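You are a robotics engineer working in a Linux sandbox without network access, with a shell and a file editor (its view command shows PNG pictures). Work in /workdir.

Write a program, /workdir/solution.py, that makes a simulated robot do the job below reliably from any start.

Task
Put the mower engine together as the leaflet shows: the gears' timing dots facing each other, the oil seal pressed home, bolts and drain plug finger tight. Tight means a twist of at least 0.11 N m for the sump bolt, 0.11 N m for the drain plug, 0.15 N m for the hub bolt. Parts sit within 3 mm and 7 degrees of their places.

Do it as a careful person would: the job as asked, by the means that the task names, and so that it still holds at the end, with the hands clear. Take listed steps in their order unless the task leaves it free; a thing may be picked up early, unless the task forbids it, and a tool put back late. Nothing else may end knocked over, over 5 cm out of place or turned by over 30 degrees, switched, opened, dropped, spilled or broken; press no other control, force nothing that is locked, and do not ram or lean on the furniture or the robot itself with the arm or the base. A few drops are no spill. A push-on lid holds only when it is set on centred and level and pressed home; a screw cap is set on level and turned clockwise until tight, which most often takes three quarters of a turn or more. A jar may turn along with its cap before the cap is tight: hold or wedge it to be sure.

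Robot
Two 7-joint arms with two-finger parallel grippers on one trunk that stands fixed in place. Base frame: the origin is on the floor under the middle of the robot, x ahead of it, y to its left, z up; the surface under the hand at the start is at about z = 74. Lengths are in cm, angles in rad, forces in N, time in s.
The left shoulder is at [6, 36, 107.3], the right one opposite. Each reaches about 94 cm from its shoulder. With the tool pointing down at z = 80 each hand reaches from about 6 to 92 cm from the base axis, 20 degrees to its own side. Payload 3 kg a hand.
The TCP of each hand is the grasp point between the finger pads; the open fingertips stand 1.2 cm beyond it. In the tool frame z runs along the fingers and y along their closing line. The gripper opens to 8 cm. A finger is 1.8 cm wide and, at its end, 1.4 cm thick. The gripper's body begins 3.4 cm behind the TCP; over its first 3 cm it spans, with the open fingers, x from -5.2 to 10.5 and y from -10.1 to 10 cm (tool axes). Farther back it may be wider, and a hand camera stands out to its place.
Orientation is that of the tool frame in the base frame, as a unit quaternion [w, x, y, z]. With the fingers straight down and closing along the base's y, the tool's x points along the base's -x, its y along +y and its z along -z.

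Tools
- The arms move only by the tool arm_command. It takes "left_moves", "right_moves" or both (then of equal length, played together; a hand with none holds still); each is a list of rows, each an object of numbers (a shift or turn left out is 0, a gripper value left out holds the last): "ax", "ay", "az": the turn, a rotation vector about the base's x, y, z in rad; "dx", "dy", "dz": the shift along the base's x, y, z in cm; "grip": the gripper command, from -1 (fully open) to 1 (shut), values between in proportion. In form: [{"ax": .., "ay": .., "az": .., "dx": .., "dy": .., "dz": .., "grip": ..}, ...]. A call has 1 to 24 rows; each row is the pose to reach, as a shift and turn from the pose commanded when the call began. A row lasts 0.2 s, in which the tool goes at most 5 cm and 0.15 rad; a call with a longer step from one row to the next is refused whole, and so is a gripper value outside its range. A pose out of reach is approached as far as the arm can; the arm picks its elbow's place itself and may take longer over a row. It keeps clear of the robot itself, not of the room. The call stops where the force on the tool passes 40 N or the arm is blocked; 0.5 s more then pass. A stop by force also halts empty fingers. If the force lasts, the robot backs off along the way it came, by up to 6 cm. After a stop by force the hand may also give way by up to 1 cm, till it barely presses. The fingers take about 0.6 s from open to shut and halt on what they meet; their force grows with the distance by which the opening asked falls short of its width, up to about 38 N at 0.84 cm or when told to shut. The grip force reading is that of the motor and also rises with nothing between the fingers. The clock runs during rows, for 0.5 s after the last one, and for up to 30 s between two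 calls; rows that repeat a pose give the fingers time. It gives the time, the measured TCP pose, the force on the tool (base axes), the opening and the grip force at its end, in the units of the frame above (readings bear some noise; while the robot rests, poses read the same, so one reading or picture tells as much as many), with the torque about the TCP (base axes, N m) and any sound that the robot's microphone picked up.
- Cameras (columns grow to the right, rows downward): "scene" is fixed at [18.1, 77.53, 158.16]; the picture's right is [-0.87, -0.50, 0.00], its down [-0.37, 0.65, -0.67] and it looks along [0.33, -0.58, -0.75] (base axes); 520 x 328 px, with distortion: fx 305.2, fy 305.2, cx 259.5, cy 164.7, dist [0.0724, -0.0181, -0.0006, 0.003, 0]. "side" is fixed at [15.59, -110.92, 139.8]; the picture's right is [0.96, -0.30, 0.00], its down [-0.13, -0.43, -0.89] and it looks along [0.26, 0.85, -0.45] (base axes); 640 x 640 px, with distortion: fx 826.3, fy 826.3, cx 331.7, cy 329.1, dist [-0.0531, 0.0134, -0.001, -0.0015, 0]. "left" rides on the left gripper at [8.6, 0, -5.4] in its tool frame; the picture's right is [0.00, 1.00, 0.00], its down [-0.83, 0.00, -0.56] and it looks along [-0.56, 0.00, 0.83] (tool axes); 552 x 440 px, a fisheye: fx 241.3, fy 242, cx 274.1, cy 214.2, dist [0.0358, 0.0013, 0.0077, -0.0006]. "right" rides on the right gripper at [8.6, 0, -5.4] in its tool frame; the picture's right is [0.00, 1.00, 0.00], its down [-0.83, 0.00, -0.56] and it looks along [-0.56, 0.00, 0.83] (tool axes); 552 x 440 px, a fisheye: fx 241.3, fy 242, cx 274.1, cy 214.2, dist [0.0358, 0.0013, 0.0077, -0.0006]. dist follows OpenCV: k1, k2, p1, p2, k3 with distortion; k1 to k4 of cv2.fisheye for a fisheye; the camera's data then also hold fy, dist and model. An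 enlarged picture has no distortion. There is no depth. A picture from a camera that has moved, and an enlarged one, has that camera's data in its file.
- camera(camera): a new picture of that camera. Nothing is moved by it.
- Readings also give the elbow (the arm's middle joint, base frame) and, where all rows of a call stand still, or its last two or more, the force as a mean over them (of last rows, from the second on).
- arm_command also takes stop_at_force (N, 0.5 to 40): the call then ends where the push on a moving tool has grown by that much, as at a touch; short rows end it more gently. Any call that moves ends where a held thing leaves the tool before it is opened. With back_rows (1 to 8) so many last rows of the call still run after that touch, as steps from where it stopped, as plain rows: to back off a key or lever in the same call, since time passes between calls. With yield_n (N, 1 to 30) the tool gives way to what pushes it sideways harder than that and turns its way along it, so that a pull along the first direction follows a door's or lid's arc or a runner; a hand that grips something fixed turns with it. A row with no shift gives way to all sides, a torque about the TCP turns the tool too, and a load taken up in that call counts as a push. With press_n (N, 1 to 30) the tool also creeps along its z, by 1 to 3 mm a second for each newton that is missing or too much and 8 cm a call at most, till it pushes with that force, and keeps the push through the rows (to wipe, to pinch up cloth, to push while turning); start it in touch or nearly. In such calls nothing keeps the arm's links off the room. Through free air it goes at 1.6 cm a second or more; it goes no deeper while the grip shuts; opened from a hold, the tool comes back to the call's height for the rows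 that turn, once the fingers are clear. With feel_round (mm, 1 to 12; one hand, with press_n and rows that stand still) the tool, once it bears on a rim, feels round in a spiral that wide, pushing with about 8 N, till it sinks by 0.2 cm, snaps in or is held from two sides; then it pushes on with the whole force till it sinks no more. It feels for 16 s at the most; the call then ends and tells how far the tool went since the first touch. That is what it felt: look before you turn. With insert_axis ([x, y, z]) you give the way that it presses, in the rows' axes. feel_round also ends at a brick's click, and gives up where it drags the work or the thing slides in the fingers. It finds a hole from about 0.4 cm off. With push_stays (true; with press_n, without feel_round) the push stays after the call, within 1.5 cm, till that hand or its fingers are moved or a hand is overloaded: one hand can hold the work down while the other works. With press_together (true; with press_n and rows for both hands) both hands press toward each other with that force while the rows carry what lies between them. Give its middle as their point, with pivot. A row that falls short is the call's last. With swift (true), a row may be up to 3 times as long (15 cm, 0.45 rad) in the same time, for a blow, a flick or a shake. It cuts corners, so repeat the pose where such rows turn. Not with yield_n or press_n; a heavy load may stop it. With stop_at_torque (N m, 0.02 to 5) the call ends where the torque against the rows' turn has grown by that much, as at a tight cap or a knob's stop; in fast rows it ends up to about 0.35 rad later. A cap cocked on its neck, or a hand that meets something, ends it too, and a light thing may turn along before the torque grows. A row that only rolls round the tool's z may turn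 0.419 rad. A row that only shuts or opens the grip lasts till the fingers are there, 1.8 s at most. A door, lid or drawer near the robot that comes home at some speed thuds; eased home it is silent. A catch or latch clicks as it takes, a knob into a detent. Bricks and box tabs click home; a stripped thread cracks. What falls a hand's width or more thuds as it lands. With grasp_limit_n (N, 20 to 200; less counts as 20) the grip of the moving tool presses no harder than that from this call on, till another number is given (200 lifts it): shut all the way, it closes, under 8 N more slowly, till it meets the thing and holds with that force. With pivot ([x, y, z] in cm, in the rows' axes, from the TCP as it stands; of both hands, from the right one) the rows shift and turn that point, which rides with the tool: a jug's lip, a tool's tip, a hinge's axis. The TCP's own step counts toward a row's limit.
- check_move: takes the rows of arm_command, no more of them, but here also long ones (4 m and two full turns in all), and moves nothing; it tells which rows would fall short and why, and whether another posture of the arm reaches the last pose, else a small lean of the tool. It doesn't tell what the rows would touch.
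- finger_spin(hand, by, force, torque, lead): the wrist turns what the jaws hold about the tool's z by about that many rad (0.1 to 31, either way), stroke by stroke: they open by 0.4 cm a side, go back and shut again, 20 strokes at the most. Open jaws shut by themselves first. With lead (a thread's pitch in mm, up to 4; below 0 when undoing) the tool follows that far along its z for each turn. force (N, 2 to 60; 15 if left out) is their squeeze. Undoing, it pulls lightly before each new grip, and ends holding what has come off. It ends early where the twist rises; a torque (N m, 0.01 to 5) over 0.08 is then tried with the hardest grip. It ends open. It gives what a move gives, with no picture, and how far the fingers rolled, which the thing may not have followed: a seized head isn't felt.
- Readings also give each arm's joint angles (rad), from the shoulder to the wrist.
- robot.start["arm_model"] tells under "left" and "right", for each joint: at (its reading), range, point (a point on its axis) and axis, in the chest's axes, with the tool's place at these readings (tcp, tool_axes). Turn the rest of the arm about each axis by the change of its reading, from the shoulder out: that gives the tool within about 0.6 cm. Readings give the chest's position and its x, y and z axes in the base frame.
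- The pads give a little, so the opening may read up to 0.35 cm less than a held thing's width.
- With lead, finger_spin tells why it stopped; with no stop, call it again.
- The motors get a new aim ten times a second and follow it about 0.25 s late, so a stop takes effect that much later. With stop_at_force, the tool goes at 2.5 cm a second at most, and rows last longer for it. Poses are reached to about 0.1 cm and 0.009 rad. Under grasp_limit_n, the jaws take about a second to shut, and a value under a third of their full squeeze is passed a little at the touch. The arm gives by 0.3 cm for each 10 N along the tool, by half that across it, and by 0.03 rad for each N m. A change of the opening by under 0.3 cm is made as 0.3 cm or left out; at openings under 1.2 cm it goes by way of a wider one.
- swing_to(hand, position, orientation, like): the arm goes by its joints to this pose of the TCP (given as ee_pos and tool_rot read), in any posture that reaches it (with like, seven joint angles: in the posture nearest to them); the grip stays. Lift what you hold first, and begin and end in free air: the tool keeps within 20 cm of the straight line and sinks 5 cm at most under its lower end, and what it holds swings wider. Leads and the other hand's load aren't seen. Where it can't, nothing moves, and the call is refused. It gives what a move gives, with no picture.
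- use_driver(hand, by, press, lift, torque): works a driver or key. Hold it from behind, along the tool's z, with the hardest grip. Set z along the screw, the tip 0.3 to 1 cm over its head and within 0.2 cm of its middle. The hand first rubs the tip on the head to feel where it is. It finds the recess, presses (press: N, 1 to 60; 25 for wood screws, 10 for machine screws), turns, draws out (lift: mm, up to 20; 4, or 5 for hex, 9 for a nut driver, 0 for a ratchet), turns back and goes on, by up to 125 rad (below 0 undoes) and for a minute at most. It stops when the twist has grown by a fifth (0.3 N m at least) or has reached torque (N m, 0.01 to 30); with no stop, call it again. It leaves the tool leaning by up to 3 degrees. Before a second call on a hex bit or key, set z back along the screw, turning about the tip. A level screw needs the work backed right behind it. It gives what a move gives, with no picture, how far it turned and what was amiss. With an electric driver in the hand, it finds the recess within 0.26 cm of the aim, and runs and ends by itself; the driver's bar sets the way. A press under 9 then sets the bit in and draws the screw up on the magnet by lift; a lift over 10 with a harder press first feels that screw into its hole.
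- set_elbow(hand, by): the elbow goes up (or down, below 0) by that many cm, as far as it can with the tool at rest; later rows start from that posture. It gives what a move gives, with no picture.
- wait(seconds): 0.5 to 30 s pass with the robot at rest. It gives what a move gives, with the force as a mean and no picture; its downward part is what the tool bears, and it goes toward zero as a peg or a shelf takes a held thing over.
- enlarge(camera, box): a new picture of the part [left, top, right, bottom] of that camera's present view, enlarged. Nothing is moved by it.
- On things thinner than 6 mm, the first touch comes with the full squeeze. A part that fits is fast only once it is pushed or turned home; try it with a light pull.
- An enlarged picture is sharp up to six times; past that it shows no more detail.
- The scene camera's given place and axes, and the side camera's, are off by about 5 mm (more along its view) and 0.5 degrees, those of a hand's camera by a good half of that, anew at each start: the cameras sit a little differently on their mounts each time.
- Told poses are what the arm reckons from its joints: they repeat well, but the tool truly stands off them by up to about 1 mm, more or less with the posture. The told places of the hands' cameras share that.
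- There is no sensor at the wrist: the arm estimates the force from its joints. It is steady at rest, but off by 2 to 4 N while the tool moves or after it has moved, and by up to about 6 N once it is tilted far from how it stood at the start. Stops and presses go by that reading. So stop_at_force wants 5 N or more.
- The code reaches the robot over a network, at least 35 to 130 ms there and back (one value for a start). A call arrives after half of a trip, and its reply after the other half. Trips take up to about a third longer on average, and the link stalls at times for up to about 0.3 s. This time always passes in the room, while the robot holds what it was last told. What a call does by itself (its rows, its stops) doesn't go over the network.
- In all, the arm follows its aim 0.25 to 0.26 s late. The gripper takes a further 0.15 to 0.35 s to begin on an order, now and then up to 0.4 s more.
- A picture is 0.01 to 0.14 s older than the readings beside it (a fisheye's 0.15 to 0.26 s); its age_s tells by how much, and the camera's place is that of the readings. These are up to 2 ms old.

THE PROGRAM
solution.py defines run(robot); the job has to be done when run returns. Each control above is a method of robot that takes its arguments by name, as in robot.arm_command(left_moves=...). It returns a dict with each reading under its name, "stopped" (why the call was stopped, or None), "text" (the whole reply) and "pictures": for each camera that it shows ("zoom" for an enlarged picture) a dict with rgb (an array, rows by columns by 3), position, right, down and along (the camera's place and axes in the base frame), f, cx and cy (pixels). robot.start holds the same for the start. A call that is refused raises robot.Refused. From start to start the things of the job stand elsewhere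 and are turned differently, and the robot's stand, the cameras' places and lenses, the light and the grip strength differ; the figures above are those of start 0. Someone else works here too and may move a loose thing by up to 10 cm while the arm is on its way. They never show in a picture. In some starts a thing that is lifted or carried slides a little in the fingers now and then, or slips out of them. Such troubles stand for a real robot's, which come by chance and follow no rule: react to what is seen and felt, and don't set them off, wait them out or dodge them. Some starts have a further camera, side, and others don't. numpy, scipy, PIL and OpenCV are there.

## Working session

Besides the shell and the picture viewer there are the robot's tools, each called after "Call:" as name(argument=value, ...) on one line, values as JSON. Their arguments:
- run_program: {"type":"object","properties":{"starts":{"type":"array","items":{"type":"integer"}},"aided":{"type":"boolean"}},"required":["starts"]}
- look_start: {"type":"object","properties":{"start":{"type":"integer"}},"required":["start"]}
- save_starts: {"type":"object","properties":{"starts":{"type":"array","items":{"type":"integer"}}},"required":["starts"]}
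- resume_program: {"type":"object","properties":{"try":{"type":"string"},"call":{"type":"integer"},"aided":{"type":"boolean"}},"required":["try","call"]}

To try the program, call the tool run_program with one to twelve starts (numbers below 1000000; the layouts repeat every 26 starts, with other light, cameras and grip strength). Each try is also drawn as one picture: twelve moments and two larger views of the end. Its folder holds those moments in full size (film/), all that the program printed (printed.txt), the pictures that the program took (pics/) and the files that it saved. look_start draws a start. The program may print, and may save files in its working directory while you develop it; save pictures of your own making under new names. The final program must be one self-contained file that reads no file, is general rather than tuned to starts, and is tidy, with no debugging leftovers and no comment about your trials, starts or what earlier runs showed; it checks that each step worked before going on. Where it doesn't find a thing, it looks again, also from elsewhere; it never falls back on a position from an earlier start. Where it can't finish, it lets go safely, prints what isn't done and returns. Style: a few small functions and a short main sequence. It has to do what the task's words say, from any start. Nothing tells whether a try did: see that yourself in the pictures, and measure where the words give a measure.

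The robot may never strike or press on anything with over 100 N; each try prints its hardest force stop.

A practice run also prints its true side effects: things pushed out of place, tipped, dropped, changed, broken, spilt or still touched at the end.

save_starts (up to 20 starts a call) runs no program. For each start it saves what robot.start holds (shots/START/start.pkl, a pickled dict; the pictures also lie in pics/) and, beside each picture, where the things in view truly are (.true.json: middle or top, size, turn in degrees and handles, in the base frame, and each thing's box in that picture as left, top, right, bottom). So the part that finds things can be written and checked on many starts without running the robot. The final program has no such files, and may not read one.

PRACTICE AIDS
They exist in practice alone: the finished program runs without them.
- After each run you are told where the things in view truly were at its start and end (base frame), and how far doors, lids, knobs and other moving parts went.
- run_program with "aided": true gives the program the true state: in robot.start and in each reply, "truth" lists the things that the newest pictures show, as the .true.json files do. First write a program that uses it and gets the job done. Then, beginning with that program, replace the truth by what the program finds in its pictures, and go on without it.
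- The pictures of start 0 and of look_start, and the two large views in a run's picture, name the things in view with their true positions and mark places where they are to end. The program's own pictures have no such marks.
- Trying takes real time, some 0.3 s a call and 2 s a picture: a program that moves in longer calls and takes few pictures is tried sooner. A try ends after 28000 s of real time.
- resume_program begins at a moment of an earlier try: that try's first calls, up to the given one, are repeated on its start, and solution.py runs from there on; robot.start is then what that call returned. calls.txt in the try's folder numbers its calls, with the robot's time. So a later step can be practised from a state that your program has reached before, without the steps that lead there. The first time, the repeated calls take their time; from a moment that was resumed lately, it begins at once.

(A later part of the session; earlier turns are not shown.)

```bash
cd /workdir && cat dev/build.py dev/soft.py dev/full.py dev/prelude.py
```

```text
"""build.py [experiment.py ...]: solution.py = src (+ prelude + experiment files)"""
import sys,glob
s=''.join(open(f).read() for f in sorted(glob.glob('/workdir/src/[a-z]_*.py')))
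if len(sys.argv)>1: s+=open('/workdir/dev/prelude.py').read()+''.join('\n'+open('/workdir/dev/'+f).read() for f in sys.argv[1:])
compile(s,'solution.py','exec'); open('/workdir/solution.py','w').write(s); print(len(s.split('\n')),'lines')
ATTEMPTS = 4
FORCED = .1
_rng = np.random.default_rng(int(time.time() * 1000) % 2 ** 31)
_ferry, _swing = ferry, Hand.swing
def ferry(scene, hand, goal, joints):
    _S['drop_in'] = _rng.integers(1, 6) if not scene.setbacks and _rng.random() < FORCED and hand.load.kind != 'cover' else 0
    try: _ferry(scene, hand, goal, joints)
    finally: _S['drop_in'] = 0
def _sw(hand, *a):
    r = _swing(hand, *a)
    if _S.get('drop_in'):
        _S['drop_in'] -= 1
        if not _S['drop_in']:
            thing, hand.load = hand.load, None; hand.grip(hand.opening + 1.2); hand.load, hand.origin = thing, None
            raise Trouble(f'the {thing.kind} was let fall at {np.round((hand.tool @ inv(hand.grasp))[:3, 3] - _S["origin"]).astype(int).tolist()}')
    return r
Hand.swing = _sw
def run(robot):
    robot = begin(robot); readings = dict(robot.start); failed = []
    scene = Scene([Hand(robot, name, readings) for name in ('left', 'right')])
    try:
        persist(set_up, scene)
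        for kind in list(FITS):
            try:
                scene.task = kind
                while scene.seats(kind): persist(install, scene, kind)
                if kind == 'seal': persist(press_seal, scene, next(t for t in scene.things if t.kind == kind))
            except Exception as e:
                print('TROUBLE', kind, str(e) if isinstance(e, Trouble) else _tb()); failed.append(kind)
                with contextlib.suppress(Trouble): withdraw(scene)
                FITS[kind] = FITS[kind]._replace(seats=[])
                if kind == 'cover': break
    except Exception: print('TROUBLE crash', _tb())
    print('SUM', f't{_S["last"]["t"]:.0f}', _S['n'], 'calls', f'cpu {time.process_time():.0f}', 'FAILED', failed, [l.strip()[13:] for l in open('log.txt') if l.startswith('Trouble')])
ATTEMPTS = 3


# ===================================================================================== DEV ONLY
import pickle, time, os, sys, traceback
_print = print
def print(*a, **k):
    with open('log.txt', 'a') as g: _print(*a, file=g)
    if a and str(a[0]).startswith(('TROUBLE', 'Not done', 'Done', 'SUM')): _print(*a, flush=True)
np.set_printoptions(precision=3, suppress=True, linewidth=200)
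def _show(T): return f'{T[:3,3]-_S["origin"]} yaw {np.degrees(heading(T[:3,0])):.1f} axis {T[:3,2]}'
_S = dict(origin=np.zeros(3), n=0, k=0, fits=[], verbose=True)
class Logged:
    def __init__(s, robot, start=None):
        s._r, s.Refused, s.start = robot, robot.Refused, start or robot.start
    def __getattr__(s, name):
        f = getattr(s._r, name)
        def call(**kw):
            w0 = time.time()
            try: r = f(**kw)
            except s.Refused as e:
                print('   REFUSED', name, {k: v for k, v in kw.items() if not k.endswith('moves')}, e); raise
            _S['n'] += 1; _S['last'] = r if 't' in r else _S.get('last', {})
            if name in ('enlarge', 'camera'):
                if r.get('truth'):
                    with open('truth.pkl', 'ab') as g: pickle.dump((_S['n'], r['truth']), g)
                for p in r['pictures'].values(): p['call'] = _S['n']
                return r
            h = kw.get('hand') or ('left' if 'left_moves' in kw else 'right')
            notes = [l for l in r['text'].split('\n') if not l.startswith(('left_', 'right_', 't:', 'chest', 'stops so')) and 'joints allow' not in l]
            if name == 'check_move': print('   check', notes); return r
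            if _S['verbose'] or notes:
                R = Rotation.from_quat(np.roll(r[h + '_tool_rot'], -1)).as_matrix()
                rows = kw.get(h + '_moves'); opt = {k: v for k, v in kw.items() if not k.endswith('moves') and k not in ('hand', 'position', 'orientation', 'like')}
                ask = '' if not rows else f'{len(rows)}x' + str([round(rows[-1].get(k, 0), 2) for k in ('dx', 'dy', 'dz', 'ax', 'ay', 'az')]) + (f' g{4-4*rows[-1]["grip"]:.1f}' if 'grip' in rows[-1] else '')
                jd = f' dq {np.abs(np.array(kw["like"])-r[h+"_joint angles"]).max():.2f} q {r[h+"_joint angles"]}' if 'like' in kw else ''
                print(f'   {_S["n"]} t{r["t"]:.0f} {name[:5]} {h[0]} {ask} {opt or ""} -> {np.round(np.array(r[h+"_ee_pos"])-_S["origin"],2).tolist()} side {np.degrees(heading(R[:,0])):.0f} tilt {np.degrees(np.arccos(min(1,-R[2,2]))):.1f} F{r[h+"_wrist_force"]} M{r[h+"_ft_torque"]} o{r[h+"_opening"]} g{r[h+"_grasp_force"]}{jd} w{time.time()-w0:.0f}', *[n[:260] for n in notes])
            return r
        return call
def _name(model):
    return next((k for k, m in MODELS.items() if m is model), 'case' if model is CASE else 'other')
def _overlay(view, model, T, screens):
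    im = np.ascontiguousarray((255 * (view.rgb / 255.) ** .7).astype('u1'))
    P, n = view.model_edges(model, T, screens)
    if len(P):
        px = view.pixels(P); sc = view.scale(T[:3, 3]); off, ok = view.match(px, n, max(2, .05 * sc))
        for u, o, f in zip(px, off, ok):
            cv2.circle(im, (int(u[0] * 16), int(u[1] * 16)), 14, (0, 255, 0) if f and abs(o) < max(1, .025 * sc) else (255, 0, 255), -1, cv2.LINE_AA, 4)
    return im
_refine = refine
def refine(model, views, frame, slack, reach=.3, screens=(), *a, **k):
    T, share = _refine(model, views, frame, slack, reach, screens, *a, **k)
    if _S.get('quiet'): return T, share
    _S['k'] += 1; tag = f'fit_{_S["n"]:04d}_{_S["k"]:03d}_{_name(model).replace(" ", "")}'
    print(f'  {tag} share {share:.2f} at {_show(T)} moved {T[:3,3]-frame[:3,3]} turned {np.degrees(rotation_between(frame,T))}')
    cv2.imwrite(tag + '.jpg', _overlay(views[-1], model, T, screens)[..., ::-1], [1, 85])
    return T, share
_look = Hand.look
def _logged_look(s, *a, **k):
    v = _look(s, *a, **k)
    with open('views.pkl', 'ab') as f: pickle.dump(dict(call=_S['n'], hand=s.name, tool=s.tool, opening=s.opening, mount=s.mount.copy(), lens={k: x for k, x in v.lens.items() if k != 'rgb'}), f)
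    return v
Hand.look = _logged_look
def truth(robot, *names):
    r = robot.camera(camera='scene')
    seen = {(t['name'], tuple(t['centre'])): t for t in (r.get('truth') or [])}
    print('  TRUTH', [(t['name'], np.round(np.array(t['centre']) - _S['origin'], 2).tolist(), t['yaw'] + 90, t['tilt']) for t in seen.values() if any(n in t['name'] for n in names)])
def checkpoint(scene, **extra):
    things = [(t.kind, t.frame, t.seated, None if t.kind != 'obstacle' else [(p.circles, p.low, p.high) for p in t.model.prisms]) for t in scene.things]
    pickle.dump(dict(n=_S['n'], bench=scene.bench, bare=scene.bare, things=things, mounts=[h.mount for h in scene.hands], extra=extra), open(f'state_{_S["n"]:04d}.pkl', 'wb'))
    print('CHECKPOINT', _S['n'], extra)
def load_scene(st, hands):
    for h, m in zip(hands, st['mounts']): h.mount = m
    scene = Scene(hands); scene.place_engine(st['bench']); scene.bare = st.get('bare')
    for kind, frame, seated, prisms in st['things'][2:]:
        t = Thing(kind, frame, LEAFLET if kind == 'leaflet' else prisms and Model([Prism(*p, seen='') for p in prisms])); t.seated = seated; scene.things.append(t)
    return scene
def restore(robot, path):
    st = pickle.load(open(path, 'rb')); _S['n'] = st['n']; _S['origin'] = st['bench'][:3, 3]
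    robot = Logged(robot, pickle.load(open(os.path.dirname(path) + '/start.pkl', 'rb')))
    readings = dict(robot.start); hands = [Hand(robot, n, readings) for n in ('left', 'right')]
    scene = load_scene(st, hands)
    hands[0].call('wait', seconds=.5)
    for h in hands: h.aim = h.tool
    return robot, scene
def _arg(a): return f'{a.kind}@{np.round(a.middle - _S["origin"], 1).tolist()}' + ('' if a.upright else f'/{np.degrees(tilt_of(a.frame)):.0f}') if isinstance(a, Thing) else a if isinstance(a, str) else f'{a.hand.name} cost {a.cost:.1f} w{a.width} o{a.opening} to {np.round(a.seat[:3,3]-_S["origin"],1).tolist()}/{np.degrees(tilt_of(a.seat)):.0f}' if isinstance(a, Plan) else f'{a:.2f}' if isinstance(a, float) else ''
def _trace(name, after=None):
    f = globals()[name]
    def g(scene, *a, **k):
        print('>>', name, _S['n'], f't{_S.get("last", {}).get("t", 0):.0f}', *map(_arg, a)); r = f(scene, *a, **k)
        if after: after(scene, r, *a)
        return r
    globals()[name] = g
def _done(scene, r, *a):
    truth(scene.hands[0].robot, '' if not a else (a[0] if isinstance(a[0], str) else a[0].kind).split()[0]) if _S.get('aided') else 0
    checkpoint(scene, after=list(map(_arg, a)))
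def _stock(scene, r, *a):
    print('STOCK', [_arg(t) for t in scene.things[2:] if not t.seated and t.kind != 'obstacle'], sum(t.kind == 'obstacle' for t in scene.things)); checkpoint(scene, after='stock')
_trace('install', _done); _trace('tighten', _done); _trace('press_seal', _done); _trace('take_stock', _stock)
_trace('gauge', lambda scene, r, hand, thing, *a: print(f'GAUGE {thing.kind} {r[0][2,3]-thing.place[2]:.2f} z {r[0][2,3]-scene.level:.2f} share {r[1]:.2f}'))
_trace('approach', lambda scene, r, *a: r or print('REPLAN'))
for _n in ('pick', 'insert', 'shift', 'nudge', 'set_down', 'push', 'withdraw'): _trace(_n)
_twist = Hand.twist
def _tw(s, *a):
    r = _twist(s, *a); print(f'TWIST {r:.2f}'); return r
Hand.twist = _tw
_place = Scene.place_engine
def _p(s, b): _S['origin'] = b[:3, 3]; print('BENCH', b[:3, 3], np.degrees(heading(b[:3, 0]))); _place(s, b)
Scene.place_engine = _p
def _quietly(f):
    def g(*a, **k):
        q = _S.get('quiet'); _S['quiet'] = True
        try: return f(*a, **k)
        finally: _S['quiet'] = q
    return g
Survey.find = _quietly(Survey.find); calibrate = _quietly(calibrate); find_case = _quietly(find_case)
_confirm = Survey.confirm
def _c(s, thing, *a):
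    _S['quiet'] = False; r = _confirm(s, thing, *a); _S['quiet'] = True; print('CONFIRM', _arg(thing) + 'L' * thing.lying, r, [round(float(e[0]), 2) for e in s.log if e[1] is thing], np.round(s.rating, 2)); return r
Survey.confirm = _c
_identify = _quietly(identify)
def identify(scene, thing, views):
    lead = _arg(thing); r = _identify(scene, thing, views); _S['k'] += 1
    print('EXAMINE', _S['n'], lead, '->', _arg(thing), f'score {r:.2f}', np.round(scene.rating[:4], 2), 'buried' * bool(buried(scene, thing)))
    for j, v in enumerate(views): cv2.imwrite(f'fit_{_S["n"]:04d}_{_S["k"]:03d}{j}_id{thing.kind.replace(" ", "")}.jpg', _overlay(v, thing.model, thing.frame, scene.screens(thing))[..., ::-1], [1, 85])
    return r
_leads = Survey.leads
def _l(s, kind):
    r = _leads(s, kind); print('LEADS', kind, 'trail', np.round(s.scene.trail - _S['origin'], 1), [np.round(p - _S['origin']).astype(int).tolist() for p in r[:8]]); return r
Survey.leads = _l
_withdraw = withdraw
def withdraw(scene):
    _withdraw(scene)
    if _S.get('aided') and scene.task: truth(scene.hands[0].robot, scene.task.split()[0])
_run = run
def begin(robot):
    pickle.dump({k: v for k, v in robot.start.items()} | {'pictures': {k: v for k, v in robot.start['pictures'].items() if k in ('left', 'right')}}, open('start.pkl', 'wb'))
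    _S['aided'] = bool(robot.start.get('truth'))
    return Logged(robot)
def run(robot):
    try: _run(begin(robot))
    except Exception: print('TROUBLE crash', _tb())
    print('SUM', f't{_S["last"]["t"]:.0f}', _S['n'], 'calls', f'cpu {time.process_time():.0f}', [l.strip()[9:] for l in open('log.txt') if l.startswith('Trouble')])
def _tb():
    t, e, tb = sys.exc_info()
    return f'{t.__name__}: {e} @ ' + ' < '.join(f'{f.name}:{f.lineno}' for f in traceback.extract_tb(tb)[::-1] if f.name != 'g')[:300]
```

```bash
cd /workdir && ls; ls tries 2>/dev/null | tail -15; cat dev/trk.py dev/lg dev/t_ferry.py dev/t15.py dev/r; free -m
```

```text
dev
pics
runs
shots
solution.py
src
start0
"""trk RUN name: where things of that name were over the calls"""
from lib import *
run,name=sys.argv[1:3]; B=state(run,min(int(p[-8:-4]) for p in glob.glob(rundir(run)+'/state_*')))['bench'][:3,3]; seen=[]
with open(rundir(run)+'/truth.pkl','rb') as f:
    while True:
        try: n,T=pickle.load(f)
        except EOFError: break
        for t in T:
            c=np.array(t['centre'])-B
            if name in t['name'] and not any(norm(c-o)<.04 for o in seen[-6:]): seen.append(c); print(n,c.round(2),t['tilt'],end=' | ')
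#!/bin/bash
# lg RUN FROM TO [regex] [width]: compact log between call numbers
awk -v a=$2 -v b=$3 '/^ +[0-9]+ t/{n=$1} /^>>/{n=$3} n>=a && n<=b' /workdir/runs/$1/log.txt | sed -E 's/ M\[[^]]*\]//; s/ q \[[^]]*\]//; s/; the commanded pose.*//; s/\(the readings are from.*//; s/, -?0\.0, -?0\.0, -?0\.0\]/]/; s/the force on the tool changed by as much as was asked/TOUCH/; s/stop_at_force/saf/; s/np.float64//g; s/ turned \[0. 0. 0.\]//; s/ axis \[0. 0. 1.\]//; s/ +/ /g; s/, /,/g' | grep -E "${4:-.}" | cut -c1-${5:-180}
from dry import *
def teleport(hand,tool,joints):
    q=hand.arm.solve(tool[None],joints[None])[0][0]; r=hand.readings; n=hand.name
    r[n+'_joint angles']=q; r[n+'_ee_pos']=tool[:3,3]-hand.offset; r[n+'_tool_rot']=np.roll(Rotation.from_matrix(tool[:3,:3]).as_quat(),1); hand.aim=tool
runs=first_stocks(); ims=[]
for s in [int(a) for a in sys.argv[1].split(',')]:
    scene=offline(*runs[s]); im=plan_map(scene,(5,5),55,700); B=inv(scene.bench); k=700/110
    px=lambda P:np.c_[350-(P[:,1]-5)*k,350-(P[:,0]-5)*k].round().astype('i4')
    for kind in FITS:
        while scene.seats(kind):
            ts,seats=scene.loose(kind),scene.seats(kind)
            options=[(plan,t) for t in ts for seat in seats if (plan:=scene.plan(t,seat))]
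            if not options:
                t=(ts or [Thing(kind,seats[0])])[0]; scene.things+=[t]*(not ts); seat_it(scene,t,seats[0]); continue
            plan,t=min(options,key=lambda o:o[0].cost); h=plan.hand
            teleport(h,t.frame@plan.grasp,plan.fetch_joints); h.readings[h.name+'_opening']=plan.width; h.load,h.grasp=t,plan.grasp; scene.things.remove(t)
            way=[]; h.move=lambda g,**k:way.append((g,None)) or True; h.swing=lambda g,q:way.append((g,q)) or True
            t0=time.time(); goal=raised(plan.seat@h.grasp,max(0,scene.level+FITS[kind].mouth-plan.seat[2,3])+.8); ferry(scene,h,goal,plan.seat_joints)
            T=np.array([g for g,_ in way]); Q=np.array([q for _,q in way[1:]]); err=norm((h.arm.forward(Q)[0]-T[1:])[:,:3,3],axis=1).max()
            P=carry(B,(T@inv(h.grasp))[:,:3,3]); cv2.polylines(im,[px(P)],False,(0,255,0),1)
            print(s,kind,h.name,len(T),'z',P[:,2].round(1),f'dq {abs(np.diff(np.r_[[h.reading("joint angles")],Q],axis=0)).max():.2f} err {err:.2f} {time.time()-t0:.1f}s',flush=True)
            h.load=None; scene.things.append(t); seat_it(scene,t,min(seats,key=lambda seat:norm((seat-plan.seat)[:3,3])))
    ims.append(im)
pickle.dump(ims,open(f'/tmp/ims_{sys.argv[1][0]}.pkl','wb'))
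from dry import *
import lib,resource,tracemalloc
rss=lambda:resource.getrusage(0).ru_maxrss//1024
print('import',rss())
run,n='045_start32',83; old=offline(run,n); scene=offline(run,n); V=run_views(run); vs=[v for c,v in V.items() if c<=n and 'model' not in v.lens][:16]; del V
print('views',rss(),[v.rgb.shape for v in vs[::4]])
tracemalloc.start()
scene.things=scene.things[:2]; lib.overview=lambda sc:vs; Survey.confirm=lambda sv,t,tint:True
def wrapm(name):
    f=getattr(Survey,name)
    def g(*a):
        tracemalloc.reset_peak(); t0=time.time(); r=f(*a); c,p=tracemalloc.get_traced_memory(); print(name,a[1] if name=='find' else '',c>>20,p>>20,f'{time.time()-t0:.1f}s'); return r
    setattr(Survey,name,g)
for nme in ('__init__','find','find_leaflet','find_rest'): wrapm(nme)
take_stock(scene)
for kind in ('gasket','cover','sump bolt','hub'):
    tracemalloc.reset_peak(); t=scene.loose(kind)[0]; scene.plan(t,scene.seats(kind)[0]); print('plan',kind,tracemalloc.get_traced_memory()[1]>>20)
    tracemalloc.reset_peak(); scene.plan_shift(t); print('shift',kind,tracemalloc.get_traced_memory()[1]>>20)
tracemalloc.reset_peak(); scene.plan_nudge(t); print('nudge',kind,tracemalloc.get_traced_memory()[1]>>20)
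#!/bin/sh
PYTHONPATH=$PYTHONPATH:/workdir/dev exec python3 "$@"
               total        used        free      shared  buff/cache   available
Mem:            3984         346        3589          13         284        3638
Swap:              0           0           0
```

```bash
cd /workdir && dev/r dev/trk.py 045_start32 dowel; echo; grep -E "^>> (install|insert|push|withdraw)|^Trouble" runs/045_start32/log.txt | sed -n '/dowel/,$p' | cut -c1-90 | tr '\n' ';' | cut -c1-2500
```

```text
1 [-13.68   8.33   1.23] 0 | 1 [ -1.68 -34.57   1.23] 0 | 465 [-0.78 11.03 10.03] 0 | 477 [-0.88 10.93  8.23] 3 | 492 [-0.88 11.03  8.03] 2 | 515 [ -2.08 -30.17   0.53] 90 | 578 [ -0.28 -33.67   0.53] 90 | 599 [  0.82 -36.97   0.53] 90 | 620 [  2.52 -40.37   0.53] 90 | 682 [  5.72 -41.07   0.53] 90 | 703 [  7.42 -40.47   0.53] 90 | 707 [-0.88 11.03  8.03] 2 | 724 [ 10.32 -42.77   0.53] 90 | 753 [-11.88  19.93   3.53] 4 | 758 [-11.88  19.93   1.23] 0 | 787 [-1.88 -6.27  9.93] 0 | 798 [-1.98 -6.37  8.03] 1 | 941 [-1.88 -6.37  8.03] 0 | 942 [-0.88 11.03  8.03] 2 | 1004 [-0.88 11.03  8.33] 4 | 
>> install 447 t1056 dowel;>> insert 459 t1086 left cost 2.1 w1 o1.9 to [-0.9, 11.0, 6.8]/0;>> push 478 t1114 dowel@[-0.9, 11.0, 8.3] ;>> install 494 t1144 dowel;>> insert 507 t1173 right cost 2.3 w1 o1.9 to [-1.9, -6.3, 6.8]/0;Trouble: the dowel was let fall at [0, -29, 5].;>> withdraw 511 t1181;>> install 562 t1313 dowel;Trouble: the seal has been moved.;>> withdraw 628 t1553;>> install 666 t1649 dowel;>> insert 778 t1954 right cost 2.7 w1 o1.9 to [-1.9, -6.3, 6.8]/0;>> push 799 t1986 dowel@[-1.9, -6.3, 8.1] ;>> install 817 t2020 gasket;>> insert 828 t2055 right cost 6.6 w0.87 o1.77 to [0.0, 0.0, 8.8]/0;Trouble: the gasket was let fall at [9, -21, 11].;>> withdraw 831 t2062;>> install 885 t2193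 gasket;>> insert 896 t2227 right cost 6.6 w0.87 o1.77 to [0.0, -0.0, 8.8]/0;>> install 912 t2248 cover;>> insert 925 t2277 left cost 4.1 w4.36 o5.260000000000001 to [0.0, 0.0, 8.1]/0;>> install 943 t2309 sump bolt;>> insert 955 t2345 left cost 2.5 w0.769999991707599 o1.669999991707599 to [-8.0, -4.9, 9.;>> install 972 t2367 sump bolt;>> insert 985 t2401 right cost 2.6 w0.769999991707599 o1.669999991707599 to [4.3, -4.8, 9.;>> install 1006 t2431 sump bolt;Trouble: the sump bolt slipped out.;>> withdraw 1021 t2474;>> install 1071 t2584 sump bolt;>> insert 1105 t2669 right cost 4.4 w0.769999991707599 o1.669999991707599 to [4.5, 9.0, 9.;>> install 1120 t2689 sump bolt;Trouble: no hand gets at the sump bolt.;>> withdraw 1126 t2708;>> install 1173 t2831 sump bolt;Trouble: the fingers did not get down to the sump bolt.;>> withdraw 1239 t2976;>> install 1275 t3037 sump bolt;>> insert 1342 t3212 right cost 3.4 w0.769999991707599 o1.669999991707599 to [-6.3, 7.8, 9;>> install 1359 t3234 drain plug;>> insert 1372 t3261 left cost 1.1 w1.7 o2.6 to [-3.0, 5.8, 11.2]/0;Trouble: the drain plug was let fall at [-4, 18, 7].;>> withdraw 1378 t3272;>> install 1425 t3367 drain plug;>> insert 1436 t3392 left cost 1.7 w1.7 o2.6 to [-3.0, 5.8, 11.2]/0;>> install 1453 t3413 seal;>> insert 1466 t3442 right cost 4.9 w0.55 o1.4500000000000002 to [0.0, 0.0, 17.9]/0;>> push 1485 t3466 seal@[0.0, 0.0, 13.4] 2.65;>> install 1503 t3509 pulley;>> insert 1516 t3536 left cost 2.2 w4.8 o5.7 to [0.0, 0.0, 13.9]/0;Trouble: the pulley was let fall at [6, 4, 20].;>> withdraw 1522 t3545;>> install 1569 t3638 pulley;>> insert 1580 t3663 left cost 1.9 w4.8 o5.7 to [0.0, 0.0, 13.9]/0;>> install 1595 t3683 hub;>> insert 1607 t3706 left cost 0.7 w5.2 o6.1000000000000005 to [0.0, 0.0, 15.7]/0;>> install 1624 t3
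```

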